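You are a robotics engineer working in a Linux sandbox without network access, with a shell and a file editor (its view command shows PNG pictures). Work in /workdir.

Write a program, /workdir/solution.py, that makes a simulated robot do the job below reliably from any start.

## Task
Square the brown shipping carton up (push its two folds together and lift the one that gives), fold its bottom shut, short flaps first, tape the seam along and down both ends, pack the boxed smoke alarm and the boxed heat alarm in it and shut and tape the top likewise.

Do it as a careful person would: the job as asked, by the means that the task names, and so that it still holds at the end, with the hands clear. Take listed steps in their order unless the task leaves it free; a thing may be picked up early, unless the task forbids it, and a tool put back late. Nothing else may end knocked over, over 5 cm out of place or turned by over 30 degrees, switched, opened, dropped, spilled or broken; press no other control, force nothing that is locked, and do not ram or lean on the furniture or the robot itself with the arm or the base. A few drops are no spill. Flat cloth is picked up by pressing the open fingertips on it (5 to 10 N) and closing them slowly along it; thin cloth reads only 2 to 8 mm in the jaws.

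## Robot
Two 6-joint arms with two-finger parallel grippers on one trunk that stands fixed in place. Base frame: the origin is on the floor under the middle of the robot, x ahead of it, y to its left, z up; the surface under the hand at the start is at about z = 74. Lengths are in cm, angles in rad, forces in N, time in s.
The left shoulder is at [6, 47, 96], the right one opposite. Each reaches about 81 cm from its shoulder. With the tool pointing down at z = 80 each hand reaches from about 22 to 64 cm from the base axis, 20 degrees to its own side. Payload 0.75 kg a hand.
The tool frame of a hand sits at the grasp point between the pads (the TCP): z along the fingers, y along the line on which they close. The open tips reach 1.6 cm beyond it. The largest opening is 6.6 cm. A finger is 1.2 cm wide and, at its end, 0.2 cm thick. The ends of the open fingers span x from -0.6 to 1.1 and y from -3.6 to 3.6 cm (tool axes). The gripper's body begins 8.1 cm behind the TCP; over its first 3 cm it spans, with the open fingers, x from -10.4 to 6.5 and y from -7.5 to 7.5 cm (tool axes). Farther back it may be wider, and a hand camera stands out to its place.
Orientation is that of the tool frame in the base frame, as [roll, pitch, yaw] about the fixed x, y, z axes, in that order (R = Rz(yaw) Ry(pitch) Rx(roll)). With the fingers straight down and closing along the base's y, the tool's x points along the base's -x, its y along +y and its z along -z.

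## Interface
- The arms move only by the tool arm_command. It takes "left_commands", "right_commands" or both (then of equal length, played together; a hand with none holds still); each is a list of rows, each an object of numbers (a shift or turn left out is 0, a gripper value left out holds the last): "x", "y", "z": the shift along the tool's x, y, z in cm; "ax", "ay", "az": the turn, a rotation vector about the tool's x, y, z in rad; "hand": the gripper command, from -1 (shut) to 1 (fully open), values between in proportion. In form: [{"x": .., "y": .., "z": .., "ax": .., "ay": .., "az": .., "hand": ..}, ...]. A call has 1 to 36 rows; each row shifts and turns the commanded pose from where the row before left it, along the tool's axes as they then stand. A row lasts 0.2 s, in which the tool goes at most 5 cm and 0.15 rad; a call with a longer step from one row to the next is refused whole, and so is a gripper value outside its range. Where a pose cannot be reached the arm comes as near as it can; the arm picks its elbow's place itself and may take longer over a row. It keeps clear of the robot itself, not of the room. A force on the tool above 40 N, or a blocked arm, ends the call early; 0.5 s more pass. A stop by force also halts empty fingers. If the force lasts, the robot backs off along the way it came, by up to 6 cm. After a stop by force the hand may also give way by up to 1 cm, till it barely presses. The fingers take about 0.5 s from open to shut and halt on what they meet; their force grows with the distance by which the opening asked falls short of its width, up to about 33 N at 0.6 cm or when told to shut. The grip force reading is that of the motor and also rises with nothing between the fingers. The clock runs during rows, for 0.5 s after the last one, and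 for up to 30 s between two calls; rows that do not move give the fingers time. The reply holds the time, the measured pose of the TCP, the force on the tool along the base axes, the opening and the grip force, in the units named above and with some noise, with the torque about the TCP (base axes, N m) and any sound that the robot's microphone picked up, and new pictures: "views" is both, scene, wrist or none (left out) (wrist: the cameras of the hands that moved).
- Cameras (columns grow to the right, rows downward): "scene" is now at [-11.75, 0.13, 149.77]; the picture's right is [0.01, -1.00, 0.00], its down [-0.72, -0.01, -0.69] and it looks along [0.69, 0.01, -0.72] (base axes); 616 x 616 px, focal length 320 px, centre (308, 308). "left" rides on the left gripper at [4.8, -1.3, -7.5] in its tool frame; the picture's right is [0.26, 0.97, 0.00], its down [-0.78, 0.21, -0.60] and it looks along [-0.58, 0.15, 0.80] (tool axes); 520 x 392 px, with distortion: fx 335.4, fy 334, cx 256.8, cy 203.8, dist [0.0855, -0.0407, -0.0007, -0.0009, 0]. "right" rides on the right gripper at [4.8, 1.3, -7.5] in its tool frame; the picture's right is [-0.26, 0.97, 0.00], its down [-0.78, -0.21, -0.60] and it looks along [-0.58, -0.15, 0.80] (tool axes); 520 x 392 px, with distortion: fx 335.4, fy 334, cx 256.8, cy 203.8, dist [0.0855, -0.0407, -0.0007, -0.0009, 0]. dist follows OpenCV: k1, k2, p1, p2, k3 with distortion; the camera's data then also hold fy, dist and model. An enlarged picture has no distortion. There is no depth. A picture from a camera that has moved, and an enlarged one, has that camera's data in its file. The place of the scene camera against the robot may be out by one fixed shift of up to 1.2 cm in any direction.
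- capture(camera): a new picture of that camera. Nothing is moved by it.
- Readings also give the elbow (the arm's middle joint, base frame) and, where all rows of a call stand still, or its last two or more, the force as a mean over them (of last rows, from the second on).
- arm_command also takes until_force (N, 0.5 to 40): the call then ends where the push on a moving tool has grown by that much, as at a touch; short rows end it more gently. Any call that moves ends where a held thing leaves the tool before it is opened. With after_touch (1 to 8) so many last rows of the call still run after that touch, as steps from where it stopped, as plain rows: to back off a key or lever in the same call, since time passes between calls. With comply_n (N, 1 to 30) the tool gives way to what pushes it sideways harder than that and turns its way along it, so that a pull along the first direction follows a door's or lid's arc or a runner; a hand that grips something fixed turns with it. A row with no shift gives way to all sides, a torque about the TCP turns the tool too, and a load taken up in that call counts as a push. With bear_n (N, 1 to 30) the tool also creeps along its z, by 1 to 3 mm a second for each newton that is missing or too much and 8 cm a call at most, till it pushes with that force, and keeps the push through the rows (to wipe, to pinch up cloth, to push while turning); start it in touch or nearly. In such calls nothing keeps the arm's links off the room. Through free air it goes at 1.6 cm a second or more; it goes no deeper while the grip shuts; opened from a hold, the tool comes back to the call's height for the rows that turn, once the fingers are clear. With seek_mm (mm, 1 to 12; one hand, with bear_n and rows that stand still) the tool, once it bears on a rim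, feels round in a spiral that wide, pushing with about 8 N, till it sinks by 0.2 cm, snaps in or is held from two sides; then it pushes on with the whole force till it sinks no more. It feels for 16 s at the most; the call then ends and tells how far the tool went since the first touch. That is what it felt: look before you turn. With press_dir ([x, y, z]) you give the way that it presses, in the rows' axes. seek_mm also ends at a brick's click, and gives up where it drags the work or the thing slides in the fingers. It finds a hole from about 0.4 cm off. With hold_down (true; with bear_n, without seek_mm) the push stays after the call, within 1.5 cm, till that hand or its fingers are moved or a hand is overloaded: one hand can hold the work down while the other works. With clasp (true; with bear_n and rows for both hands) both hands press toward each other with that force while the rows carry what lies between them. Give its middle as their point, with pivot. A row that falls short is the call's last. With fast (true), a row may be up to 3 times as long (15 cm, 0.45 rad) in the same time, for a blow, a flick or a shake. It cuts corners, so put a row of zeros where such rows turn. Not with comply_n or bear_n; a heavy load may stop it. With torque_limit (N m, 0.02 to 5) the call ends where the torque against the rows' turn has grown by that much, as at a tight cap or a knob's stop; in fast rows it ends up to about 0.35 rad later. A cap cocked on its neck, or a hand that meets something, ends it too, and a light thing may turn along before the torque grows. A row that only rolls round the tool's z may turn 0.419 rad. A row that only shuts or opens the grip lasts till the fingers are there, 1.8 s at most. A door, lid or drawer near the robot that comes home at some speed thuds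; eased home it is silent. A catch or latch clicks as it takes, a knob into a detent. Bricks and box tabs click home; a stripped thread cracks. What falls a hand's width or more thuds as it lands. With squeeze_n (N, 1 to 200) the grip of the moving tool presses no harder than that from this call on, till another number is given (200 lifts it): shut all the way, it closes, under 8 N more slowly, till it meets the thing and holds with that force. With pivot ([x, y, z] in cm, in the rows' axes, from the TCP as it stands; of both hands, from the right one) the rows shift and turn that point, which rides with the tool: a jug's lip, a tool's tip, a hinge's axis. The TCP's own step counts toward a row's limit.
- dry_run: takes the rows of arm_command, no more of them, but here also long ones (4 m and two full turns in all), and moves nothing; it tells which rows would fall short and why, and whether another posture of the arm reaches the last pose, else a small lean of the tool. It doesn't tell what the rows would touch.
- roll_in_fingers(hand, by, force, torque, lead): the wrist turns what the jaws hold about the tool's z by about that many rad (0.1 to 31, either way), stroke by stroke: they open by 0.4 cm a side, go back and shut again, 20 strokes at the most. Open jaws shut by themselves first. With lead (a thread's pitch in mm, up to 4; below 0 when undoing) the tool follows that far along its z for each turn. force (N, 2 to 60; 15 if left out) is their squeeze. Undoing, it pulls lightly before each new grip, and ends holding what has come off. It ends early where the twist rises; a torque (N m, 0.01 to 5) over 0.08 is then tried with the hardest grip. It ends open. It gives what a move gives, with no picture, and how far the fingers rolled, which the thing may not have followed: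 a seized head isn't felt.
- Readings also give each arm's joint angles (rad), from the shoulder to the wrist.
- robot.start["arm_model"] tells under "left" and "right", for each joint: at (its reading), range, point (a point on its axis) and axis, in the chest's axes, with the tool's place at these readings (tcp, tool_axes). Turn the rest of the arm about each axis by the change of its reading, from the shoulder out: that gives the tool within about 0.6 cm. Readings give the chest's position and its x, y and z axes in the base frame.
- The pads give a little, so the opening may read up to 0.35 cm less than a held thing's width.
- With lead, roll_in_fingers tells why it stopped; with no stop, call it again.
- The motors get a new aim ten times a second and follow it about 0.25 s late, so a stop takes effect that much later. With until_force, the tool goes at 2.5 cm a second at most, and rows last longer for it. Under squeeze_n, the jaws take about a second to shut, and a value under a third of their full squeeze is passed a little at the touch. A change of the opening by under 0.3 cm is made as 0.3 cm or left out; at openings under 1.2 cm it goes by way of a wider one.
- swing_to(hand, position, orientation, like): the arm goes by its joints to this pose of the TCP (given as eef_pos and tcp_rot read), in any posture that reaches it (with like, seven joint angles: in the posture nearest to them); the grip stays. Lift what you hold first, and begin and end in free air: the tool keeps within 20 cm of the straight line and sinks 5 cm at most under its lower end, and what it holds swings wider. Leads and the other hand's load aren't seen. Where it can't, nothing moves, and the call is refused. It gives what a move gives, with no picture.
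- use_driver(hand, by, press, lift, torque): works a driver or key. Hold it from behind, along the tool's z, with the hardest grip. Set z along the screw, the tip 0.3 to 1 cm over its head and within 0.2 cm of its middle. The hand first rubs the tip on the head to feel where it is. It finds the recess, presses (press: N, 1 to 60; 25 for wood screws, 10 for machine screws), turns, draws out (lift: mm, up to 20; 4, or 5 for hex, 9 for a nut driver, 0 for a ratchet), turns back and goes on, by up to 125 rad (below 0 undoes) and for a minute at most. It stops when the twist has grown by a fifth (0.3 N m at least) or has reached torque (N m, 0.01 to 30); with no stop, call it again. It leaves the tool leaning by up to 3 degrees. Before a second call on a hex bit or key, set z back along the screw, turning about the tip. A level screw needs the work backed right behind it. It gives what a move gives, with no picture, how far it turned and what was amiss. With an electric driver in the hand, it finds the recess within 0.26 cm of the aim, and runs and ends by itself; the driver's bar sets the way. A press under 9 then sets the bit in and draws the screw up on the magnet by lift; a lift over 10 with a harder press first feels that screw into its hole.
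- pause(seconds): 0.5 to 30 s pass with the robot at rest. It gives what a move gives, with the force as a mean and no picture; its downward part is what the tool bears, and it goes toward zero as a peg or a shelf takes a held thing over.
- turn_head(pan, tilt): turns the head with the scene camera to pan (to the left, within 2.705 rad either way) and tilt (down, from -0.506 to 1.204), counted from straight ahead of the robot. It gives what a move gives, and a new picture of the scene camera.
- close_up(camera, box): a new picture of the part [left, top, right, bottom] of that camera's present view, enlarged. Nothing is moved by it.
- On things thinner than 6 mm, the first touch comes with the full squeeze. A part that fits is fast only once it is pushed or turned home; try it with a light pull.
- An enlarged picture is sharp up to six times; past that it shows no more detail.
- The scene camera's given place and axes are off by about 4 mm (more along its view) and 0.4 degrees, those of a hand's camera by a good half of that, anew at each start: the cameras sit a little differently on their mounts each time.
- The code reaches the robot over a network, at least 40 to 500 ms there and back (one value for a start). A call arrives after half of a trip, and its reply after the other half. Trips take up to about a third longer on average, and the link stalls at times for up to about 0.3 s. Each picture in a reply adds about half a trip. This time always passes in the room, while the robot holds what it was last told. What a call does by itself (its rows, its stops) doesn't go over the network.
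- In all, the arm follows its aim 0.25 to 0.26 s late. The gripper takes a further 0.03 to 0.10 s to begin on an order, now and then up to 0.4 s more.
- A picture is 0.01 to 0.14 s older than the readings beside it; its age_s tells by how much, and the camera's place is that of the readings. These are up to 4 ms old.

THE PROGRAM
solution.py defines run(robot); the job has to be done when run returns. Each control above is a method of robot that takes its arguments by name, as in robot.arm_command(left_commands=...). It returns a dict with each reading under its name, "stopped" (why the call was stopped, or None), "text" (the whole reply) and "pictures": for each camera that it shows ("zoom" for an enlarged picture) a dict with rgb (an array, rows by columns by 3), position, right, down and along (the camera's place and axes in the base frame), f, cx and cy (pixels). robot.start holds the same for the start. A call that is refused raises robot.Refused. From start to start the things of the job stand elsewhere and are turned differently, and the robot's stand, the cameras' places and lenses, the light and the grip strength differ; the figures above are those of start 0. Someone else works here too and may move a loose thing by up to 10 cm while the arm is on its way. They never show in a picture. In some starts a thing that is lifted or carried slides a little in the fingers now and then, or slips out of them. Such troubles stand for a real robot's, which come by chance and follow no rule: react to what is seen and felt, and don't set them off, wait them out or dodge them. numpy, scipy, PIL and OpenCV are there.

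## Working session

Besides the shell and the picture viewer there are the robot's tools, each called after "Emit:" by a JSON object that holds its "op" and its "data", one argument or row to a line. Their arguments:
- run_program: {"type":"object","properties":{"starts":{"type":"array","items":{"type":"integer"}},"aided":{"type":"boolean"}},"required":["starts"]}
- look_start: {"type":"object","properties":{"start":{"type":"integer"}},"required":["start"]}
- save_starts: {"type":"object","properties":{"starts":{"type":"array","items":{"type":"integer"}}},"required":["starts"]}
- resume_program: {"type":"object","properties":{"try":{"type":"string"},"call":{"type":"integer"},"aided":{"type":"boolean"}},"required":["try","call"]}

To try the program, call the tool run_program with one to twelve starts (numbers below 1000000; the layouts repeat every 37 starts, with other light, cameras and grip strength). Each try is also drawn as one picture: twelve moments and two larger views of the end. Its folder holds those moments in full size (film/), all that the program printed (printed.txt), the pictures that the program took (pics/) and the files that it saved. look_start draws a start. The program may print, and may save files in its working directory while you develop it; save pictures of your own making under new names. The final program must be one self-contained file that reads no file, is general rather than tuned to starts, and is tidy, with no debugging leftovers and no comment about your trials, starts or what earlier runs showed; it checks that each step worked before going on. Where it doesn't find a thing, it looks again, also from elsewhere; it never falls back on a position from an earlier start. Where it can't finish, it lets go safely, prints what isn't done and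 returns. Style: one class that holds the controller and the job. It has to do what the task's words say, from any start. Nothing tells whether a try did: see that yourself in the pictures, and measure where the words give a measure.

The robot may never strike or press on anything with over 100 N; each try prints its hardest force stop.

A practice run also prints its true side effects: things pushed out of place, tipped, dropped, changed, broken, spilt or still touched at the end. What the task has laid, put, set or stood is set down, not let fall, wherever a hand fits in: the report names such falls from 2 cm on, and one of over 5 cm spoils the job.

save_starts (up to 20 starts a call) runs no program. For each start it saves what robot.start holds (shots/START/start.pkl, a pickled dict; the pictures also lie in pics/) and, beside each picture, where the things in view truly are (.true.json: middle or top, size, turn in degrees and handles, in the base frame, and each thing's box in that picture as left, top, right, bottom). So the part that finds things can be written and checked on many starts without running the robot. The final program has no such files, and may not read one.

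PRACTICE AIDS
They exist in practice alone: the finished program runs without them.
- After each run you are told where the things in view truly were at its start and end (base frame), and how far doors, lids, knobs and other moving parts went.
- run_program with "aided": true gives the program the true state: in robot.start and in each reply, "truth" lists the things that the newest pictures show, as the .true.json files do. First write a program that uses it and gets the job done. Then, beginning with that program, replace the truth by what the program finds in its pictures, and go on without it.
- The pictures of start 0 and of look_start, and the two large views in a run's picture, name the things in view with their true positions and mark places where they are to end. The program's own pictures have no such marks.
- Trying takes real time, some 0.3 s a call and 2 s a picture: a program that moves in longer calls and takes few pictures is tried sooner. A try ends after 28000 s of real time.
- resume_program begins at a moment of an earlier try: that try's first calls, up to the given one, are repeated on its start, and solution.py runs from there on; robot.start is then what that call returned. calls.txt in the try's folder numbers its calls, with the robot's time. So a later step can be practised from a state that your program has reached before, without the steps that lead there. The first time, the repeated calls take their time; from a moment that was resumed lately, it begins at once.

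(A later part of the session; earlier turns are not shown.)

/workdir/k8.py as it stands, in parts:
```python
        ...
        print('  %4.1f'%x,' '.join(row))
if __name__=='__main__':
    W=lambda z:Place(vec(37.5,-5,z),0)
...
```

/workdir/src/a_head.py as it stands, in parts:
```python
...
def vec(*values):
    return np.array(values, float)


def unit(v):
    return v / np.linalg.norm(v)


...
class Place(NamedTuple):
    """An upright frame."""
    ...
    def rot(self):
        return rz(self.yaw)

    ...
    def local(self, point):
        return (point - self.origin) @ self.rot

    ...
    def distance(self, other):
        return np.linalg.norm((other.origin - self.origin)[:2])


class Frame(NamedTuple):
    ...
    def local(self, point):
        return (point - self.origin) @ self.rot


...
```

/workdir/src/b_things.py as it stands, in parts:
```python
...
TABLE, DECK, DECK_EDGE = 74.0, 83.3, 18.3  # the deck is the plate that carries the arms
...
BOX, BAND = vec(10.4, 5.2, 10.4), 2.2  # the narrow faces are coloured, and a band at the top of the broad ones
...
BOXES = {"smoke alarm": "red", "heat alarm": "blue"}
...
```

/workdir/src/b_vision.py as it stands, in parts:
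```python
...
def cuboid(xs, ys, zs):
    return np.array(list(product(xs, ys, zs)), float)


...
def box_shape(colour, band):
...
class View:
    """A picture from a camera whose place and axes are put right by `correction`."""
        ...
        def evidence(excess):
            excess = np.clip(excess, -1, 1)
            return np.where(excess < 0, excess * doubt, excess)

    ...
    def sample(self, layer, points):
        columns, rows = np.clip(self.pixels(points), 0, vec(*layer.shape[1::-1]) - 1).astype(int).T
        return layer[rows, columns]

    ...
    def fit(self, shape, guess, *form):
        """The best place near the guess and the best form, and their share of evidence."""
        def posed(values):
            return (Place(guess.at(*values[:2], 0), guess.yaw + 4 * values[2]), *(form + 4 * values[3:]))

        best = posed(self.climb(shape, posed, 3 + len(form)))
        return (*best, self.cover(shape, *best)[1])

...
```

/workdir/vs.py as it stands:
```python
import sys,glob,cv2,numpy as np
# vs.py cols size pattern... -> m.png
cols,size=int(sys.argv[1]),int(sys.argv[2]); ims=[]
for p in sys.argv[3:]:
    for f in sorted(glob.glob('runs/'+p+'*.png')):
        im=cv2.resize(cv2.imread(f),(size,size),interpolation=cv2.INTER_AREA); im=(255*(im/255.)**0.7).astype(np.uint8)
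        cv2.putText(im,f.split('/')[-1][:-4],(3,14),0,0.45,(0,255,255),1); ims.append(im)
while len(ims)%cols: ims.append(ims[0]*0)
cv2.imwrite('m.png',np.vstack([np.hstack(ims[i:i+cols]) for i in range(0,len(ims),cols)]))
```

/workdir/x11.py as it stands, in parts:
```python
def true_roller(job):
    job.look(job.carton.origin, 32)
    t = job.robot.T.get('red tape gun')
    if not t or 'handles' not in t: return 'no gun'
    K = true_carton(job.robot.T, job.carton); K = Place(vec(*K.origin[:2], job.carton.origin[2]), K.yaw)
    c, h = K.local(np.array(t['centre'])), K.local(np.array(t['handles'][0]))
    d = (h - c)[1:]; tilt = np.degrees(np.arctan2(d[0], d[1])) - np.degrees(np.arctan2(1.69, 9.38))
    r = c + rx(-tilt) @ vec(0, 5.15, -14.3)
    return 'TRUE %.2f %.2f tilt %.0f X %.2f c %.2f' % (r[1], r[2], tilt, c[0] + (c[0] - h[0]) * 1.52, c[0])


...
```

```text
truly, at the start (base frame, cm): brown shipping carton middle [39.0, -5.5, 74.2], turned -90.0 degrees; boxed smoke alarm middle [32.1, 23.0, 79.2], turned -50.0 degrees; brown shipping carton inside top [33.3, -5.5, 82.8], turned -90.0 degrees; boxed heat alarm middle [49.2, 20.3, 79.2], turned 155.0 degrees; brown shipping carton left bottom flap middle [28.8, -2.0, 74.9], turned to 0.0 degrees (shut 90.0, open 0.0); brown shipping carton front bottom flap middle [28.4, -5.5, 74.2], turned to 0.0 degrees (shut 90.0, open 0.0); brown shipping carton left wall middle [39.0, -2.0, 74.9], turned to 2.0 degrees (shut 90.0, open 0.0); brown shipping carton back bottom flap middle [28.4, -22.5, 75.2], turned to 0.0 degrees (shut 90.0, open 0.0); brown shipping carton back wall middle [39.0, -22.5, 75.2], turned to 178.0 degrees (shut 90.0, open 0.0); brown shipping carton left top flap middle [49.2, -2.0,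 74.9], turned to 0.0 degrees (shut 90.0, open 0.0); brown shipping carton front top flap middle [49.6, -5.5, 74.2], turned to 0.0 degrees (shut 90.0, open 0.0); brown shipping carton back top flap middle [49.6, -22.5, 75.2], turned to 0.0 degrees (shut 90.0, open 0.0)
truly, at the end (base frame, cm): brown shipping carton middle [43.6, -7.4, 80.5], turned -43.0 degrees; boxed smoke alarm middle [41.8, -17.1, 79.9], turned -38.0 degrees; boxed heat alarm middle [33.5, -9.4, 79.9], turned 141.0 degrees; brown shipping carton back top flap middle [34.9, -17.1, 86.8], turned to 90.1 degrees (shut 90.0, open 0.0); brown shipping carton right top flap middle [43.5, -19.2, 86.4], turned to 90.0 degrees (shut 90.0, open 0.0); brown shipping carton back wall middle [31.9, -20.2, 80.5], turned to 90.4 degrees (shut 90.0, open 0.0); red tape gun middle [43.0, -48.0, 76.9], turned 8.0 degrees; brown shipping carton right wall middle [46.7, -22.1, 80.5], turned to 89.6 degrees (shut 90.0, open 0.0); brown shipping carton front top flap middle [40.7, -10.6, 86.8], turned to 90.3 degrees (shut 90.0, open 0.0); brown shipping carton left top flap middle [32.0, -8.5, 86.4], turned to 90.0 degrees (shut 90.0, open 0.0)
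truly, parts that move: brown shipping carton left bottom flap turns from 90 (shut) to 0 (open) degrees: 0 at the start, 0 to 99.5 on the way, 89.7 at the end; brown shipping carton front bottom flap turns from 90 (shut) to 0 (open) degrees: 0 at the start, -4.2 to 90.3 on the way, 90 at the end; brown shipping carton left wall turns from 90 (shut) to 0 (open) degrees: 2 at the start, 2 to 135 on the way, 89.6 at the end; brown shipping carton back bottom flap turns from 90 (shut) to 0 (open) degrees: 0 at the start, -1.6 to 90.3 on the way, 90 at the end; brown shipping carton back wall turns from 90 (shut) to 0 (open) degrees: 178 at the start, 45 to 178 on the way, 90.4 at the end; brown shipping carton left top flap turns from 90 (shut) to 0 (open) degrees: 0 at the start, 0 to 97.9 on the way, 90 at the end; brown shipping carton front top flap turns from 90 (shut) to 0 (open) degrees: 0 at the start, -5.3 to 90.3 on the way, 90.3 at the end; brown shipping carton back top flap turns from 90 (shut) to 0 (open) degrees: 0 at the start, -7.2 to 90.3 on the way, 90.1 at the end
458 end  | (37.8 -13.8 80.5|47) wall - B - - - 90 T 90 90 90 90

start 143: the program ran to its end; ended at 1011 s after 588 calls; force stops 0; side effects: none; picture: runs/159_start143/film.png
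truly, at the start (base frame, cm): brown shipping carton middle [38.7, -14.5, 74.2], turned -93.0 degrees; boxed smoke alarm middle [32.1, 10.6, 79.2], turned -107.0 degrees; brown shipping carton inside top [33.0, -14.2, 82.8], turned -93.0 degrees; boxed heat alarm middle [51.2, 16.9, 79.2], turned 48.0 degrees; brown shipping carton left bottom flap middle [28.6, -10.5, 74.9], turned to 0.0 degrees (shut 90.0, open 0.0); brown shipping carton front bottom flap middle [28.0, -13.9, 74.2], turned to 0.0 degrees (shut 90.0, open 0.0); brown shipping carton left wall middle [38.8, -11.0, 74.9], turned to 2.0 degrees (shut 90.0, open 0.0); brown shipping carton back bottom flap middle [27.2, -30.9, 75.2], turned to 0.0 degrees (shut 90.0, open 0.0); brown shipping carton back wall middle [37.8, -31.4, 75.2], turned to 178.0 degrees (shut 90.0, open 0.0); brown shipping carton left top flap middle [49.1, -11.5, 74.9], turned to 0.0 degrees (shut 90.0, open 0.0); brown shipping carton front top flap middle [49.3, -15.0, 74.2], turned to 0.0 degrees (shut 90.0, open 0.0); brown shipping carton back top flap middle [48.4, -32.0, 75.2], turned to 0.0 degrees (shut 90.0, open 0.0)
truly, at the end (base frame, cm): brown shipping carton middle [44.4, -7.9, 80.5], turned -41.0 degrees; boxed smoke alarm middle [42.7, -17.8, 79.9], turned 135.0 degrees; boxed heat alarm middle [34.4, -9.9, 79.9], turned -41.0 degrees; brown shipping carton back top flap middle [35.8, -17.7, 86.8], turned to 89.7 degrees (shut 90.0, open 0.0); brown shipping carton right top flap middle [44.6, -19.6, 86.4], turned to 89.7 degrees (shut 90.0, open 0.0); brown shipping carton back wall middle [33.0, -21.0, 80.5], turned to 90.2 degrees (shut 90.0, open 0.0); brown shipping carton front top flap middle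 [41.6, -11.1, 86.8], turned to 90.0 degrees (shut 90.0, open 0.0); brown shipping carton left top flap middle [32.8, -9.2, 86.4], turned to 89.7 degrees (shut 90.0, open 0.0); brown shipping carton right wall middle [47.8, -22.5, 80.5], turned to 89.8 degrees (shut 90.0, open 0.0); red tape gun middle [43.3, -53.8, 76.9], turned 3.0 degrees
truly, parts that move: brown shipping carton left bottom flap turns from 90 (shut) to 0 (open) degrees: 0 at the start, 0 to 101 on the way, 89.7 at the end; brown shipping carton front bottom flap turns from 90 (shut) to 0 (open) degrees: 0 at the start, -3.7 to 90.2 on the way, 90 at the end; brown shipping carton left wall turns from 90 (shut) to 0 (open) degrees: 2 at the start, 2 to 135 on the way, 89.8 at the end; brown shipping carton back bottom flap turns from 90 (shut) to 0 (open) degrees: 0 at the start, -4.7 to 90 on the way, 90 at the end; brown shipping carton back wall turns from 90 (shut) to 0 (open) degrees: 178 at the start, 45 to 178 on the way, 90.2 at the end; brown shipping carton left top flap turns from 90 (shut) to 0 (open) degrees: 0 at the start, -0.8 to 97.9 on the way, 89.7 at the end; brown shipping carton front top flap turns from 90 (shut) to 0 (open) degrees: 0 at the start, -9.8 to 90.2 on the way, 90 at the end; brown shipping carton back top flap turns from 90 (shut) to 0 (open) degrees: 0 at the start, -5.9 to 90.3 on the way, 89.7 at the end
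63 retry park_boxes a thing slipped out of the fingers  |  [ 38.8 -11.   74.9] [ 37.8 -31.4  75.2] wall 2 B 0 -0 0 0 T 0 - 0 0
71 fallen heat alarm 0 (56.6 11.2 74.0|219) 0.76 0.43  
75 q tipping 0 -0.18 {'left': (-115, 0), 'right': (-115, -10)}  
75 q tipping 90 -0.18 {'left': (-115, 20), 'right': (-115, 0)}  
75 q tipping -90 -0.18 {'left': (-115, 20), 'right': (-115, 0)}  
75 q tipping 180 -0.18 {'left': (-115, 0), 'right': (-115, 10)}  
90 fallen heat alarm 0 (37.9 10.6 74.0|192) 0.62 0.26  
94 q tipping 0 -0.54 {'left': (-115, 0), 'right': (115, 20)}  
94 q tipping 90 0.29 {'left': (-115, 20), 'right': (-115, -20)}  
110 fallen heat alarm 0 (38.0 10.5 74.0|195) -0.05 0.72  
380 retry pack_box the heat alarm has slid in the fingers  | (38.4 -4.5 80.5|5) wall 90 B 90 - 90 90 T 0 -0 -5 -1
402 fallen heat alarm 0 (8.0 -4.4 83.3|-14) 0.00 0.54  
588 end  | (38.7 -14.4 80.5|49) wall - B - - - 90 T 90 90 90 90

start 144: the program ran to its end; ended at 856 s after 485 calls; force stops 0; side effects: none; picture: runs/159_start144/film.png
truly, at the start (base frame, cm): boxed smoke alarm middle [56.2, 16.9, 79.2], turned 121.0 degrees; brown shipping carton inside top [33.3, -10.5, 82.8], turned -90.0 degrees; boxed heat alarm middle [31.6, 8.6, 79.2], turned -70.0 degrees; brown shipping carton left bottom flap middle [28.8, -7.0, 74.9], turned to 0.0 degrees (shut 90.0, open 0.0); brown shipping carton left wall middle [39.0, -7.0, 74.9], turned to 2.0 degrees (shut 90.0, open 0.0); brown shipping carton front bottom flap middle [28.4, -10.5, 74.2], turned to 0.0 degrees (shut 90.0, open 0.0); brown shipping carton back bottom flap middle [28.4, -27.5, 75.2], turned to 0.0 degrees (shut 90.0, open 0.0); brown shipping carton back wall middle [39.0, -27.5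, 75.2], turned to 178.0 degrees (shut 90.0, open 0.0); brown shipping carton left top flap middle [49.2, -7.0, 74.9], turned to 0.0 degrees (shut 90.0, open 0.0); brown shipping carton front top flap middle [49.6, -10.5, 74.2], turned to 0.0 degrees (shut 90.0, open 0.0); brown shipping carton back top flap middle [49.6, -27.5, 75.2], turned to 0.0 degrees (shut 90.0, open 0.0)
truly, at the end (base frame, cm): brown shipping carton middle [43.4, -7.2, 80.5], turned -36.0 degrees; brown shipping carton back top flap middle [35.8, -17.8, 86.9], turned to 89.1 degrees (shut 90.0, open 0.0); brown shipping carton right top flap middle [44.8, -18.8, 86.4], turned to 89.7 degrees (shut 90.0, open 0.0); brown shipping carton back wall middle [33.3, -21.3, 80.5], turned to 90.2 degrees (shut 90.0, open 0.0); brown shipping carton left top flap middle [32.0, -9.6, 86.4], turned to 89.7 degrees (shut 90.0, open 0.0); brown shipping carton front top flap middle [40.9, -10.7, 86.9], turned to 89.0 degrees (shut 90.0, open 0.0); red tape gun middle [43.3, -53.7, 76.9], turned 2.0 degrees; brown shipping carton right wall middle [48.3, -21.3, 80.5], turned to 89.8 degrees (shut 90.0, open 0.0)
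truly, parts that move: brown shipping carton left bottom flap turns from 90 (shut) to 0 (open) degrees: 0 at the start, 0 to 90.6 on the way, 89.7 at the end; brown shipping carton left wall turns from 90 (shut) to 0 (open) degrees: 2 at the start, 2 to 135 on the way, 89.8 at the end; brown shipping carton front bottom flap turns from 90 (shut) to 0 (open) degrees: 0 at the start, -4.2 to 90 on the way, 90 at the end; brown shipping carton back bottom flap turns from 90 (shut) to 0 (open) degrees: 0 at the start, -6.3 to 90 on the way, 90 at the end; brown shipping carton back wall turns from 90 (shut) to 0 (open) degrees: 178 at the start, 45 to 178 on the way, 90.2 at the end; brown shipping carton left top flap turns from 90 (shut) to 0 (open) degrees: 0 at the start, 0 to 95 on the way, 89.7 at the end; brown shipping carton front top flap turns from 90 (shut) to 0 (open) degrees: 0 at the start, -10.2 to 90 on the way, 89 at the end; brown shipping carton back top flap turns from 90 (shut) to 0 (open) degrees: 0 at the start, -9 to 90.3 on the way, 89.1 at the end
485 end  | (38.3 -14.2 80.5|54) wall - B - - - 90 T 90 - 89 89

start 145: the program ran to its end; ended at 891 s after 488 calls; force stops 0; side effects: none; picture: runs/159_start145/film.png
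truly, at the start (base frame, cm): brown shipping carton middle [37.2, -23.4, 74.2], turned -71.0 degrees; boxed smoke alarm middle [36.0, 7.2, 79.2], turned 104.0 degrees; brown shipping carton inside top [31.8, -25.2, 82.8], turned -71.0 degrees; boxed heat alarm middle [47.0, 4.3, 79.2], turned -91.0 degrees; brown shipping carton left top flap middle [45.7, -16.7, 74.9], turned to 0.0 degrees (shut 90.0, open 0.0); brown shipping carton left wall middle [36.0, -20.1, 74.9], turned to 2.0 degrees (shut 90.0, open 0.0); brown shipping carton left bottom flap middle [26.3, -23.4, 74.9], turned to 0.0 degrees (shut 90.0, open 0.0); brown shipping carton front bottom flap middle [27.1, -26.9, 74.2], turned to 0.0 degrees (shut 90.0, open 0.0); brown shipping carton front top flap middle [47.2, -19.9, 74.2], turned to 0.0 degrees (shut 90.0, open 0.0); brown shipping carton back bottom flap middle [32.6, -42.9, 75.2], turned to 0.0 degrees (shut 90.0, open 0.0); brown shipping carton back wall middle [42.7, -39.4, 75.2], turned to 178.0 degrees (shut 90.0, open 0.0); brown shipping carton back top flap middle [52.8, -36.0, 75.2], turned to 0.0 degrees (shut 90.0, open 0.0)
truly, at the end (base frame, cm): brown shipping carton middle [43.6, -7.9, 80.5], turned -41.0 degrees; boxed smoke alarm middle [42.2, -17.8, 79.9], turned 140.0 degrees; boxed heat alarm middle [33.5, -10.2, 79.9], turned 141.0 degrees; brown shipping carton back top flap middle [35.5, -18.1, 86.8], turned to 89.7 degrees (shut 90.0, open 0.0); brown shipping carton right top flap middle [44.0, -19.9, 86.4], turned to 89.7 degrees (shut 90.0, open 0.0); brown shipping carton back wall middle [32.6, -21.3, 80.5], turned to 91.8 degrees (shut 90.0, open 0.0); brown shipping carton front top flap middle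 [40.8, -11.1, 86.8], turned to 90.0 degrees (shut 90.0, open 0.0); brown shipping carton right wall middle [47.3, -22.6, 80.5], turned to 88.2 degrees (shut 90.0, open 0.0); brown shipping carton left top flap middle [32.3, -9.4, 86.4], turned to 89.7 degrees (shut 90.0, open 0.0); red tape gun middle [42.8, -63.0, 76.9], turned 5.0 degrees
truly, parts that move: brown shipping carton left top flap turns from 90 (shut) to 0 (open) degrees: 0 at the start, 0 to 97.4 on the way, 89.7 at the end; brown shipping carton left wall turns from 90 (shut) to 0 (open) degrees: 2 at the start, 2 to 135 on the way, 88.2 at the end; brown shipping carton left bottom flap turns from 90 (shut) to 0 (open) degrees: 0 at the start, 0 to 95.2 on the way, 89.7 at the end; brown shipping carton front bottom flap turns from 90 (shut) to 0 (open) degrees: 0 at the start, -4.4 to 90.2 on the way, 90 at the end; brown shipping carton front top flap turns from 90 (shut) to 0 (open) degrees: 0 at the start, -8.4 to 90 on the way, 90 at the end; brown shipping carton back bottom flap turns from 90 (shut) to 0 (open) degrees: 0 at the start, -3.4 to 90.2 on the way, 90 at the end; brown shipping carton back wall turns from 90 (shut) to 0 (open) degrees: 178 at the start, 45 to 178 on the way, 91.8 at the end; brown shipping carton back top flap turns from 90 (shut) to 0 (open) degrees: 0 at the start, -7.1 to 90.1 on the way, 89.7 at the end
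488 end  | (38.1 -14.6 80.5|49) wall - B - - - 90 T 90 90 90 90

start 146: the program ran to its end; ended at 896 s after 498 calls; force stops 0; side effects: none; picture: runs/159_start146/film.png
truly, at the start (base frame, cm): brown shipping carton middle [43.2, -9.6, 74.2], turned -118.0 degrees; boxed smoke alarm middle [51.1, 11.1, 79.2], turned 46.0 degrees; brown shipping carton inside top [38.1, -6.9, 82.8], turned -118.0 degrees; boxed heat alarm middle [39.3, 25.1, 79.2], turned -82.0 degrees; brown shipping carton left bottom flap middle [35.7, -1.7, 74.9], turned to 0.0 degrees (shut 90.0, open 0.0); brown shipping carton back bottom flap middle [25.8, -19.7, 75.2], turned to 0.0 degrees (shut 90.0, open 0.0); brown shipping carton front bottom flap middle [33.7, -4.6, 74.2], turned to 0.0 degrees (shut 90.0, open 0.0); brown shipping carton back wall middle [35.2, -24.6, 75.2], turned to 178.0 degrees (shut 90.0, open 0.0); brown shipping carton left wall middle [44.8, -6.5, 74.9], turned to 2.0 degrees (shut 90.0, open 0.0); brown shipping carton back top flap middle [44.7, -29.6, 75.2], turned to 0.0 degrees (shut 90.0, open 0.0); brown shipping carton left top flap middle [53.9, -11.2, 74.9], turned to 0.0 degrees (shut 90.0, open 0.0); brown shipping carton front top flap middle [52.6, -14.5, 74.2], turned to 0.0 degrees (shut 90.0, open 0.0)
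truly, at the end (base frame, cm): brown shipping carton middle [42.9, -7.8, 80.5], turned -42.0 degrees; boxed smoke alarm middle [33.3, -10.0, 79.9], turned 137.0 degrees; boxed heat alarm middle [41.5, -17.9, 79.9], turned 137.0 degrees; brown shipping carton back top flap middle [34.2, -17.5, 86.8], turned to 90.1 degrees (shut 90.0, open 0.0); brown shipping carton right top flap middle [42.9, -19.5, 86.4], turned to 90.0 degrees (shut 90.0, open 0.0); brown shipping carton back wall middle [31.3, -20.7, 80.5], turned to 90.3 degrees (shut 90.0, open 0.0); red tape gun middle [41.3, -49.0, 76.9], turned 6.0 degrees; brown shipping carton front top flap middle [40.0, -11.0, 86.8], turned to 90.3 degrees (shut 90.0, open 0.0); brown shipping carton right wall middle [46.1, -22.4, 80.5], turned to 89.7 degrees (shut 90.0, open 0.0); brown shipping carton left top flap middle [31.3, -8.9, 86.4], turned to 90.0 degrees (shut 90.0, open 0.0)
truly, parts that move: brown shipping carton left bottom flap turns from 90 (shut) to 0 (open) degrees: 0 at the start, 0 to 102.3 on the way, 89.7 at the end; brown shipping carton back bottom flap turns from 90 (shut) to 0 (open) degrees: 0 at the start, -5 to 90.3 on the way, 90 at the end; brown shipping carton front bottom flap turns from 90 (shut) to 0 (open) degrees: 0 at the start, -2.6 to 90.3 on the way, 90 at the end; brown shipping carton back wall turns from 90 (shut) to 0 (open) degrees: 178 at the start, 45 to 178 on the way, 90.3 at the end; brown shipping carton left wall turns from 90 (shut) to 0 (open) degrees: 2 at the start, 2 to 135 on the way, 89.7 at the end; brown shipping carton back top flap turns from 90 (shut) to 0 (open) degrees: 0 at the start, -6.3 to 90.3 on the way, 90.1 at the end; brown shipping carton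 left top flap turns from 90 (shut) to 0 (open) degrees: 0 at the start, 0 to 98 on the way, 90 at the end; brown shipping carton front top flap turns from 90 (shut) to 0 (open) degrees: 0 at the start, -8 to 90.3 on the way, 90.3 at the end
  HEARD 431 heard: thud
432 retry tape a thing slipped out of the fingers thud | (37.1 -14.2 80.5|48) wall - B - - 90 90 T - 90 90 90
447 fallen tape gun 0 (39.2 -47.3 74.0|66) 0.55 0.24  
449 relay 180 0 0 0 0.22  
493 fallen tape gun 1 (40.2 -47.7 74.0|24) 0.65 0.93  
498 end  | (37.1 -14.2 80.5|48) wall - B - - - 90 T 90 90 90 90

start 147: the program ran to its end; ended at 927 s after 463 calls; force stops 0; side effects: none; picture: runs/159_start147/film.png
truly, at the start (base frame, cm): brown shipping carton middle [41.4, -2.9, 74.2], turned -81.0 degrees; boxed smoke alarm middle [34.7, 19.5, 79.2], turned 150.0 degrees; brown shipping carton inside top [35.7, -3.8, 82.8], turned -81.0 degrees; boxed heat alarm middle [57.3, 16.9, 79.2], turned 160.0 degrees; brown shipping carton left bottom flap middle [30.7, -1.1, 74.9], turned to 0.0 degrees (shut 90.0, open 0.0); brown shipping carton front bottom flap middle [30.9, -4.6, 74.2], turned to 0.0 degrees (shut 90.0, open 0.0); brown shipping carton left wall middle [40.8, 0.5, 74.9], turned to 2.0 degrees (shut 90.0, open 0.0); brown shipping carton back bottom flap middle [33.5, -21.4, 75.2], turned to 0.0 degrees (shut 90.0, open 0.0); brown shipping carton back wall middle [44.0, -19.7, 75.2], turned to 178.0 degrees (shut 90.0, open 0.0); brown shipping carton left top flap middle [50.9, 2.1, 74.9], turned to 0.0 degrees (shut 90.0, open 0.0); brown shipping carton front top flap middle [51.9, -1.3, 74.2], turned to 0.0 degrees (shut 90.0, open 0.0); brown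 shipping carton back top flap middle [54.5, -18.1, 75.2], turned to 0.0 degrees (shut 90.0, open 0.0)
truly, at the end (base frame, cm): brown shipping carton middle [43.4, -8.2, 80.5], turned -43.0 degrees; boxed smoke alarm middle [41.2, -17.6, 79.9], turned 139.0 degrees; boxed heat alarm middle [33.2, -10.0, 79.9], turned 139.0 degrees; brown shipping carton back top flap middle [34.6, -17.8, 86.8], turned to 90.0 degrees (shut 90.0, open 0.0); brown shipping carton right top flap middle [43.3, -19.9, 86.4], turned to 89.9 degrees (shut 90.0, open 0.0); brown shipping carton back wall middle [31.7, -21.0, 80.5], turned to 90.2 degrees (shut 90.0, open 0.0); brown shipping carton front top flap middle [40.5, -11.3, 86.8], turned to 90.2 degrees (shut 90.0, open 0.0); brown shipping carton right wall middle [46.5, -22.9, 80.5], turned to 89.8 degrees (shut 90.0, open 0.0); brown shipping carton left top flap middle [31.8, -9.2, 86.4], turned to 89.9 degrees (shut 90.0, open 0.0); red tape gun middle [48.1, -53.7, 76.9], turned 6.0 degrees
truly, parts that move: brown shipping carton left bottom flap turns from 90 (shut) to 0 (open) degrees: 0 at the start, 0 to 103.9 on the way, 89.7 at the end; brown shipping carton front bottom flap turns from 90 (shut) to 0 (open) degrees: 0 at the start, -2.8 to 90.3 on the way, 90 at the end; brown shipping carton left wall turns from 90 (shut) to 0 (open) degrees: 2 at the start, 2 to 135 on the way, 89.8 at the end; brown shipping carton back bottom flap turns from 90 (shut) to 0 (open) degrees: 0 at the start, -3.4 to 90.3 on the way, 90 at the end; brown shipping carton back wall turns from 90 (shut) to 0 (open) degrees: 178 at the start, 45 to 178 on the way, 90.2 at the end; brown shipping carton left top flap turns from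 90 (shut) to 0 (open) degrees: 0 at the start, 0 to 98 on the way, 89.9 at the end; brown shipping carton front top flap turns from 90 (shut) to 0 (open) degrees: 0 at the start, -6.4 to 90.3 on the way, 90.2 at the end; brown shipping carton back top flap turns from 90 (shut) to 0 (open) degrees: 0 at the start, -5.9 to 90.3 on the way, 90 at the end
463 end  | (37.5 -14.6 80.5|47) wall - B - - - 90 T 90 90 90 90
```

```bash
cd /workdir; grep -n "" runs/159_start139/log.txt | sed -n '25,70p' | cut -c1-170 | grep -v "tip " ; ls runs/159_start139/pics | tr '\n' ' ' | cut -c1-1500
```

```text
25:29 seen smoke alarm (33.0 25.3 74.0|40) 0.77  ERR 0.12 0.24 0.4
26:31 seen heat alarm (45.5 10.7 74.0|-12) 0.45  ERR 1.68 0.24 -0.9
27:33 q arrival 0.19 [-0.04 -0.1   0.15]  
28:37 q wrist [-0.15  0.23  0.  ] 0.72 0.86  
29:38 q arrival 0.33 [ 0.27 -0.06  0.18]  
30:41 q arrival 0.15 [ 0.12 -0.09 -0.02]  
31:  TEXT 43 stopped in row 7 (left hand): the held thing left the tool; the commanded pose is now the measured one
32:44 retry park_boxes a thing slipped out of the fingers  |  [38.3 -5.6 74.9] [ 37.  -26.   75.2] wall 2 B 0 -0 0 0 T 0 - 0 0
33:52 fallen smoke alarm 0 (27.9 30.8 74.0|29) 0.68 0.29  
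34:56 seen heat alarm (45.5 10.7 74.0|168) 0.45  ERR 1.66 0.20 -1.3
35:58 q arrival 0.51 [ 0.18 -0.28  0.39]  
36:60 q wrist [2.18 0.51 0.  ] 0.84 0.70  
37:61 q arrival 0.36 [-0.11 -0.18  0.29]  
38:64 q arrival 0.19 [ 0.   -0.19 -0.01]  
39:  TEXT 66 stopped in row 6 (left hand): the held thing left the tool; the commanded pose is now the measured one
40:67 retry park_boxes a thing slipped out of the fingers  |  [38.3 -5.6 74.9] [ 37.  -26.   75.2] wall 2 B 0 -0 0 0 T 0 - 0 0
41:75 fallen smoke alarm 0 (27.9 30.8 74.0|29) 0.68 0.29  
42:81 fallen heat alarm 0 (55.6 10.5 74.0|98) 0.09 0.44  
43:85 seen heat alarm (45.3 10.6 74.0|-17) 0.44  ERR 2.29 0.29 1.2
44:87 q arrival 0.91 [ 0.14 -0.24  0.87]  
45:90 q wrist [-2.98 -0.91  0.  ] -1.14 0.69  
46:91 retry park_boxes the heat alarm has been moved  |  [38.3 -5.6 74.9] [ 37.  -26.   75.2] wall 2 B 0 -0 0 0 T 0 - 0 0
47:99 fallen smoke alarm 0 (27.9 30.8 74.0|29) 0.68 0.29  
48:105 fallen heat alarm 0 (55.6 10.5 74.0|98) 0.09 0.44  
49:109 seen heat alarm (45.3 10.6 74.0|163) 0.44  ERR 2.29 0.28 1.2
50:111 q arrival 1.03 [ 0.08 -0.13  1.02]  
51:113 q wrist [3.  0.9 0. ] -1.48 0.69  
52:114 retry park_boxes the heat alarm has been moved  |  [38.3 -5.6 74.9] [ 37.  -26.   75.2] wall 2 B 0 -0 0 0 T 0 - 0 0
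53:122 fallen smoke alarm 0 (28.0 30.8 74.0|30) 0.68 0.29  
54:128 fallen heat alarm 0 (55.5 10.5 74.0|98) 0.09 0.44  
55:132 seen heat alarm (45.3 10.6 74.0|163) 0.44  ERR 2.28 0.31 1.1
56:134 q arrival 0.97 [ 0.23 -0.31  0.89]  
57:136 q wrist [2.96 0.91 0.  ] -1.20 0.70  
58:137 retry park_boxes the heat alarm has been moved  |  [38.3 -5.6 74.9] [ 37.  -26.   75.2] wall 2 B 0 -0 0 0 T 0 - 0 0
59:145 fallen smoke alarm 0 (27.9 30.8 74.0|30) 0.68 0.29  
60:151 fallen heat alarm 0 (55.5 10.5 74.0|97) 0.09 0.44  
61:155 seen heat alarm (45.3 10.6 74.0|163) 0.44  ERR 2.29 0.30 1.3
62:157 q arrival 1.00 [ 0.22 -0.22  0.95]  
63:159 q wrist [2.93 0.92 0.  ] -1.58 0.70  
64:FAILED Trouble('the heat alarm has been moved') ['<lambda>:1764', 'persist:773', 'park_boxes:1057', 'park:1032', 'take_box:972']
65:160 failed  |  [38.3 -5.6 74.9] [ 37.  -26.   75.2] wall 2 B 0 -0 0 0 T 0 - 0 0
000_left.json 000_left.png 000_right.json 000_right.png 000_scene.json 000_scene.png 005_scene.json 005_scene.png 008_zoom.json 008_zoom.png 010_zoom.json 010_zoom.png 013_zoom.json 013_zoom.png 015_zoom.json 015_zoom.png 017_zoom.json 017_zoom.png 020_zoom.json 020_zoom.png 023_zoom.json 023_zoom.png 025_zoom.json 025_zoom.png 028_zoom.json 028_zoom.png 030_zoom.json 030_zoom.png 033_scene.json 033_scene.png 034_zoom.json 034_zoom.png 035_scene.json 035_scene.png 036_zoom.json 036_zoom.png 037_scene.json 037_scene.png 038_zoom.json 038_zoom.png 045_zoom.json 045_zoom.png 054_zoom.json 054_zoom.png 060_scene.json 060_scene.png 061_zoom.json 061_zoom.png 062_scene.json 062_scene.png 063_zoom.json 063_zoom.png 064_scene.json 064_scene.png 065_zoom.json 065_zoom.png 066_scene.json 066_scene.png 067_zoom.json 067_zoom.png 072_zoom.json 072_zoom.png 081_zoom.json 081_zoom.png 088_scene.json 088_scene.png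 089_zoom.json 089_zoom.png 090_scene.json 090_scene.png 091_zoom.json 091_zoom.png 092_scene.json 092_scene.png 093_zoom.json 093_zoom.png 094_scene.json 094_scene.png 095_zoom.json 095_zoom.png 096_scene.json 096_scene.png 097_zoom.json 097_zoom.png 098_scene.json 098_scene.png 099_zoom.json 099_zoom.png 100_scene.json 100_scene.png 101_zoom.json 101_zoom.png 107_zoom.json 107_zoom.png 108_zoom.json 108_zoom.png 115_scene.json 115_scene.png 116_zoom.json 116_zoom.png 117_scene.json 117_scene.png 118_zoom.json 118_zoom.png 119_scene.json 119_scene.png 120_zoom.json 120_zoom.png 12
```

```bash
cd /workdir && python3 vs.py 3 400 159_start139/g031 159_start139/g085 159_start139/pics/107 159_start139/g029 159_start139/pics/072 159_start139/g091; sed -n 59,100p src/b_vision.py
```

```text
def flipped_gun_shape(eye):
    """The gun upside down, with its side plate over the roll."""
    shape = {colour: [solid * vec(1, -1, -1) + 2 * GUN_MIDDLE for solid in solids]
             for colour, solids in gun_shape(UP).items()}
    return {**shape, "white": [np.array([(14, 5, 5.7), (6.2, -2.4, 5.7), (-3.5, -1.8, 5.7), (-3.5, 3.6, 5.7)])]}


def standing_gun_shape(rot, height):
    """The gun on the rim of its roll and the end of its handle; it is turned by `rot`, its middle that high."""
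    solids = {**gun_shape(UP), "tape": [cylinder(*GUN_ROLLER[:2], 1.1, (0.55, 5.35))]}
    shape = {colour: [(solid - GUN_MIDDLE) @ rot.T + height * UP] for colour, (solid,) in solids.items()}
    return lambda eye: shape


STANDING_GUNS = standing_gun_shape(ry(-20.4) @ rx(-90), 4.9), standing_gun_shape(ry(-6.4) @ rx(90), 4.6)


def tube_shape(eye, angle):
    """The carton lying on a long wall, its short walls at that angle; flat, it has its middle at the origin."""
    angle = np.clip(angle, 0, 135)
    wall, out = WIDTH * vec(cos(angle), sin(angle)), BOARD * vec(-sin(angle), cos(angle))
    left, right, lift = vec(0, BOARD), vec(LENGTH, BOARD), vec(0, BOARD)
    section = [left - lift, right - lift, right - out, right + wall - out,
               right + wall + lift, left + wall + lift, left + wall + out, left + out]
    return {"card": [np.array([(x, FLAT / 2 - across, z) for across, z in section for x in (-TUBE / 2, TUBE / 2)])]}


def carton_shape(eye, bend, hinges):
    """The standing carton, its upper long flaps bent inward by that angle."""
    bend = np.clip(bend, -25, 90)
    rim = FLANK - FLAP * sin(bend)
    return {"card": [np.vstack([cuboid((-FLANK, FLANK), (-END, END), (TABLE - hinges, 1.2 * BOARD)),
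                                cuboid((-rim, rim), (BOARD - END, END - BOARD), [BOARD + FLAP * cos(bend)])])]}


def tints(rgb):
    """Brightness, redness and yellowness of each pixel; shadows change only the first."""
    red, green, blue = cv2.split(np.log(cv2.GaussianBlur(rgb.astype(np.float32), (0, 0), 0.9) + 4))
    return np.dstack([np.maximum(red, blue), red - green, green - blue])
```

View /workdir/m.png

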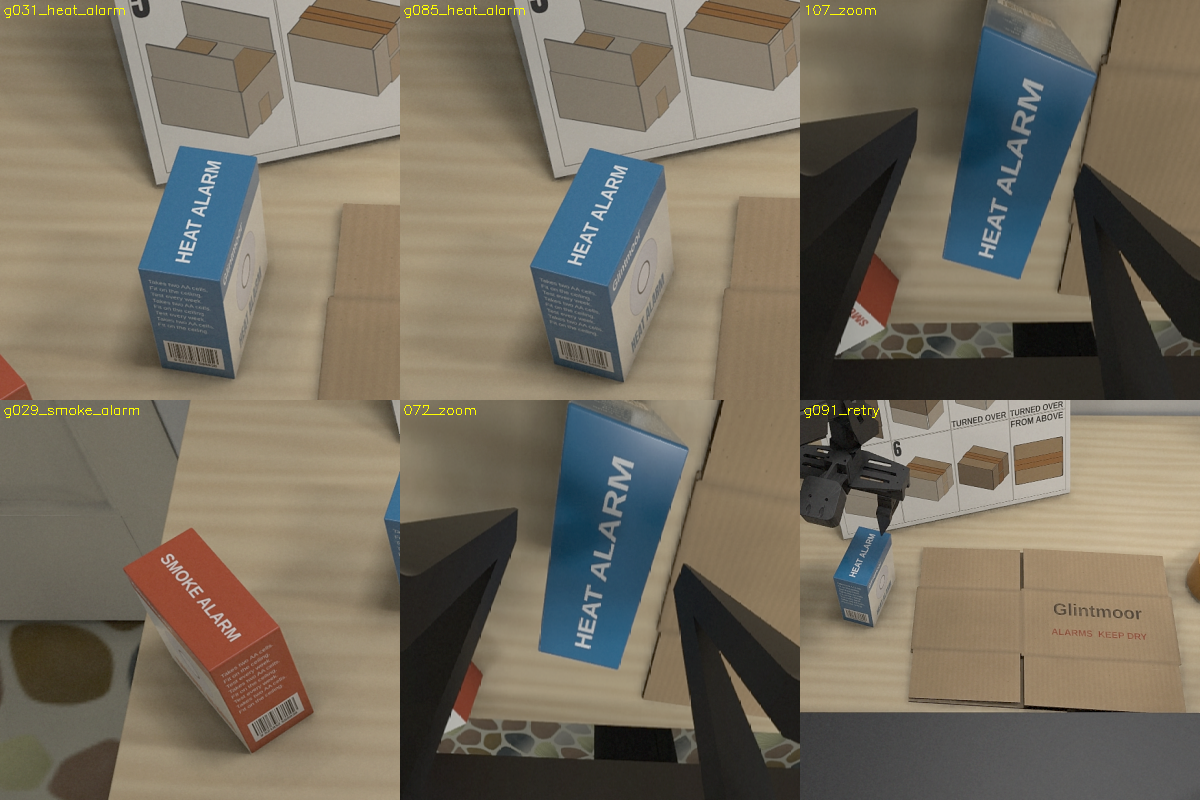

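```bash
cd /workdir && cat > v27.py <<'EOF'
import glob,json,cv2,numpy as np,sys,re
src=''.join(open(f).read() for f in sorted(glob.glob('src/[a-b]_*.py'))); exec(src)
np.set_printoptions(precision=2,suppress=True,linewidth=150)
def load(f):
    d=json.load(open(f)); pic={k:(np.array(v) if isinstance(v,list) and k!='truth' else v) for k,v in d.items()}
    pic['rgb']=cv2.imread(f[:-4]+'png')[:,:,::-1].copy(); return d,View(pic,np.array(d['corr']),np.array(d['tint']))
def cases(name):
    seen=set()
    for f in sorted(glob.glob('runs/1[2-9]*/g0[0-9]*_%s.json'%name.replace(' ','_')),reverse=True):
        s=f.split('start')[1].split('/')[0]
        if s in seen: continue
        d=json.load(open(f)); T={t['name']:t for t in d['truth']}
        t=T.get('boxed '+name)
        if not t or t['centre'][2]>80 or t['centre'][2]<79: continue
        seen.add(s); yield s,f,Place(vec(*t['centre'][:2],TABLE),t['yaw'])
if __name__=='__main__':
  for name in BOXES:
    rows=[]
    for s,f,p in cases(name):
        d,v=load(f); eye=p.local(v.position); e=np.sign(eye[0])*5.2
        top=np.median(v.sample(v.tint,p.origin+cuboid(np.linspace(-4.5,4.5,9),(-2,-1.5,1.5,2),[10.4])@p.rot.T),axis=0)
        side=np.median(v.sample(v.tint,p.origin+cuboid([e],(-2,-1,0,1,2),np.linspace(3,9.5,9))@p.rot.T),axis=0)
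        b=np.sign(eye[1])*2.6
        broad=np.median(v.sample(v.tint,p.origin+cuboid(np.linspace(-4.5,4.5,9),[b],np.linspace(1,7,9))@p.rot.T),axis=0)
        q,sh=v.fit(box_shape(BOXES[name],BAND),p)
        rows.append((q.distance(p),s,sh,top,side,broad,abs(unit(eye)[0]),abs(unit(eye)[1])))
    rows.sort(key=lambda r:-r[0]); print(name,len(rows),np.percentile([r[0] for r in rows],[50,90]))
    for r in rows[:8]: print('%.2f'%r[0],r[1],'%.2f'%r[2],*r[3:6],'%.2f %.2f'%r[6:])
    for i,n,k in ((3,'top',None),(4,'side',6),(5,'broad',7)):
        a=np.array([r[i] for r in rows if k is None or r[k]>0.25]); print(n,np.percentile(a,[0,10,50,90,100],axis=0).T)
EOF
python3 v27.py
```

```text
smoke alarm 94 [0.39 0.76]
1.05 83 0.68 [-0.19  0.81  0.09] [-0.53  0.5   0.08] [-0.86 -0.   -0.02] 0.49 0.25
0.97 120 0.69 [-0.2   0.81  0.11] [-0.49  0.53  0.1 ] [-0.88 -0.   -0.02] 0.49 0.25
0.93 109 0.78 [-0.1   0.81  0.1 ] [-0.43  0.62  0.14] [-0.32 -0.06 -0.12] 0.53 0.39
0.92 57 0.72 [-0.19  0.81  0.13] [-0.44  0.5   0.11] [-0.55 -0.05 -0.12] 0.45 0.38
0.88 46 0.68 [-0.16  0.79  0.08] [-0.52  0.55  0.11] [-0.65 -0.01 -0.1 ] 0.50 0.25
0.87 146 0.78 [-0.1   0.78  0.07] [-0.43  0.6   0.13] [-0.25 -0.08 -0.13] 0.53 0.39
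0.85 101 0.78 [-0.19  0.8   0.12] [-0.68  0.31  0.01] [-0.35 -0.04 -0.12] 0.37 0.42
0.82 94 0.71 [-0.23  0.82  0.12] [-0.51  0.46  0.07] [-0.52 -0.06 -0.13] 0.45 0.38
top [[-0.33 -0.25 -0.18 -0.11 -0.1 ]
 [ 0.74  0.78  0.8   0.83  0.86]
 [ 0.06  0.08  0.11  0.14  0.19]]
side [[-0.82 -0.73 -0.52 -0.31 -0.2 ]
 [ 0.29  0.31  0.49  0.62  0.7 ]
 [-0.01  0.02  0.09  0.15  0.21]]
broad [[-0.86 -0.56 -0.4  -0.21 -0.03]
 [-0.09 -0.08 -0.07 -0.04 -0.  ]
 [-0.17 -0.17 -0.14 -0.11 -0.02]]
heat alarm 94 [0.42 0.84]
1.63 102 0.47 [-0.2  -0.89 -0.63] [-0.82 -0.36 -0.41] [-0.08 -0.06 -0.12] 0.58 0.23
1.53 28 0.43 [-0.34 -0.88 -0.63] [-0.99 -0.29 -0.45] [-0.08 -0.05 -0.12] 0.59 0.19
1.00 142 0.49 [-0.41 -0.81 -0.63] [-0.79 -0.37 -0.45] [-0.21 -0.06 -0.15] 0.49 0.45
1.00 105 0.47 [-0.43 -0.83 -0.62] [-0.73 -0.25 -0.36] [-0.19 -0.07 -0.15] 0.49 0.46
0.94 109 0.71 [-0.31 -0.81 -0.62] [-0.4  -0.15 -0.26] [-0.42 -0.08 -0.15] 0.19 0.58
0.93 57 0.50 [-0.33 -0.86 -0.62] [-0.9  -0.31 -0.36] [-0.03 -0.07 -0.18] 0.59 0.37
0.91 120 0.47 [-0.46 -0.85 -0.62] [-1.04 -0.26 -0.33] [-0.13 -0.07 -0.14] 0.50 0.46
0.88 146 0.74 [-0.22 -0.79 -0.61] [-0.36 -0.16 -0.27] [-0.34 -0.09 -0.16] 0.19 0.59
top [[-0.6  -0.48 -0.35 -0.26 -0.14]
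 [-0.92 -0.89 -0.86 -0.82 -0.76]
 [-0.64 -0.63 -0.62 -0.61 -0.6 ]]
side [[-1.12 -0.99 -0.8  -0.63 -0.44]
 [-0.59 -0.51 -0.42 -0.29 -0.2 ]
 [-0.52 -0.51 -0.46 -0.37 -0.3 ]]
broad [[-0.53 -0.42 -0.24 -0.13 -0.03]
 [-0.11 -0.08 -0.07 -0.06 -0.  ]
 [-0.19 -0.17 -0.14 -0.13 -0.11]]
```

```bash
cd /workdir && cat > v28.py <<'EOF'
from v27 import *
def cases2(name):
    seen=set()
    for f in sorted(glob.glob('runs/1[4-9]*/g[0-9]*_%s.json'%name.replace(' ','_')),reverse=True):
        s=f.split('start')[1].split('/')[0]
        if s in seen: continue
        d=json.load(open(f)); T={t['name']:t for t in d['truth']}
        t=T.get('boxed '+name)
        if not t or abs(t['centre'][2]-88.5)>0.2: continue
        seen.add(s); yield s,f,Place(vec(*t['centre'][:2],DECK),t['yaw'])
def ev(v,thr,sc,ky=0):
    light,red,yellow=cv2.split(v.tint)
    grey = np.clip(-5 * (red + yellow + 0.1), 0, 1) * (red > -0.35)
    doubt = 1 - grey * np.clip(0.1 - light, 0.6, 0.9)
    glare = np.where(yellow < -0.12, np.interp(light, [-1.2, -0.3, 0.2], [-1, 0, 0.2]), -1)
    e=np.clip((-red-ky*yellow-thr)/sc,-1,1); e=np.where(e<0,e*doubt,e)
    v.evidence['blue']=np.maximum(e,glare)
name='heat alarm'
for cs in (cases,cases2):
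  data=[(s,load(f)[1],p) for s,f,p in cs(name)]
  if cs is cases2:
    a=np.array([np.percentile(v.sample(v.tint,p.origin+cuboid(np.linspace(-9,9,30),(-6,-5,5,6),[0])@p.rot.T),[5,50],axis=0) for s,v,p in data]); print('deck',np.percentile(a,[0,50,100],axis=0).transpose(1,2,0))
  for par in ((0.38,0.1),(0.3,0.1),(0.25,0.08)):
    r=[]
    for s,v,p in data:
        ev(v,*par); q,sh=v.fit(box_shape('blue',BAND),p); r.append((*(q.origin-p.origin)[:2],q.distance(p),abs(q.yaw-p.yaw),sh))
    r=np.array(r); print(par,len(r),'mean',r[:,:2].mean(0),'dist',np.percentile(r[:,2],[50,90,100]),'yaw',np.percentile(r[:,3],[50,90,100]),'share',np.percentile(r[:,4],[0,10,50]))
EOF
python3 v28.py
```

```text
(0.38, 0.1) 94 mean [0.04 0.01] dist [0.42 0.84 1.63] yaw [0.69 1.38 3.22] share [0.43 0.47 0.61]
(0.3, 0.1) 94 mean [0.04 0.01] dist [0.41 0.83 1.41] yaw [0.64 1.27 2.91] share [0.53 0.63 0.7 ]
(0.25, 0.08) 94 mean [0.04 0.01] dist [0.41 0.82 1.37] yaw [0.67 1.28 2.91] share [0.61 0.72 0.76]
deck [[[-1.71 -1.39 -0.67]
  [-0.83 -0.71 -0.14]
  [-0.63 -0.6  -0.28]]

 [[-1.29 -1.11 -0.59]
  [-0.16 -0.14 -0.12]
  [-0.29 -0.27 -0.26]]]
(0.38, 0.1) 45 mean [0.17 0.12] dist [0.33 0.71 1.32] yaw [0.32 0.64 3.01] share [0.45 0.54 0.68]
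(0.3, 0.1) 45 mean [0.16 0.11] dist [0.33 0.7  1.31] yaw [0.34 0.73 1.86] share [0.6  0.68 0.79]
(0.25, 0.08) 45 mean [0.16 0.1 ] dist [0.33 0.71 1.29] yaw [0.31 0.65 1.5 ] share [0.67 0.79 0.88]
```

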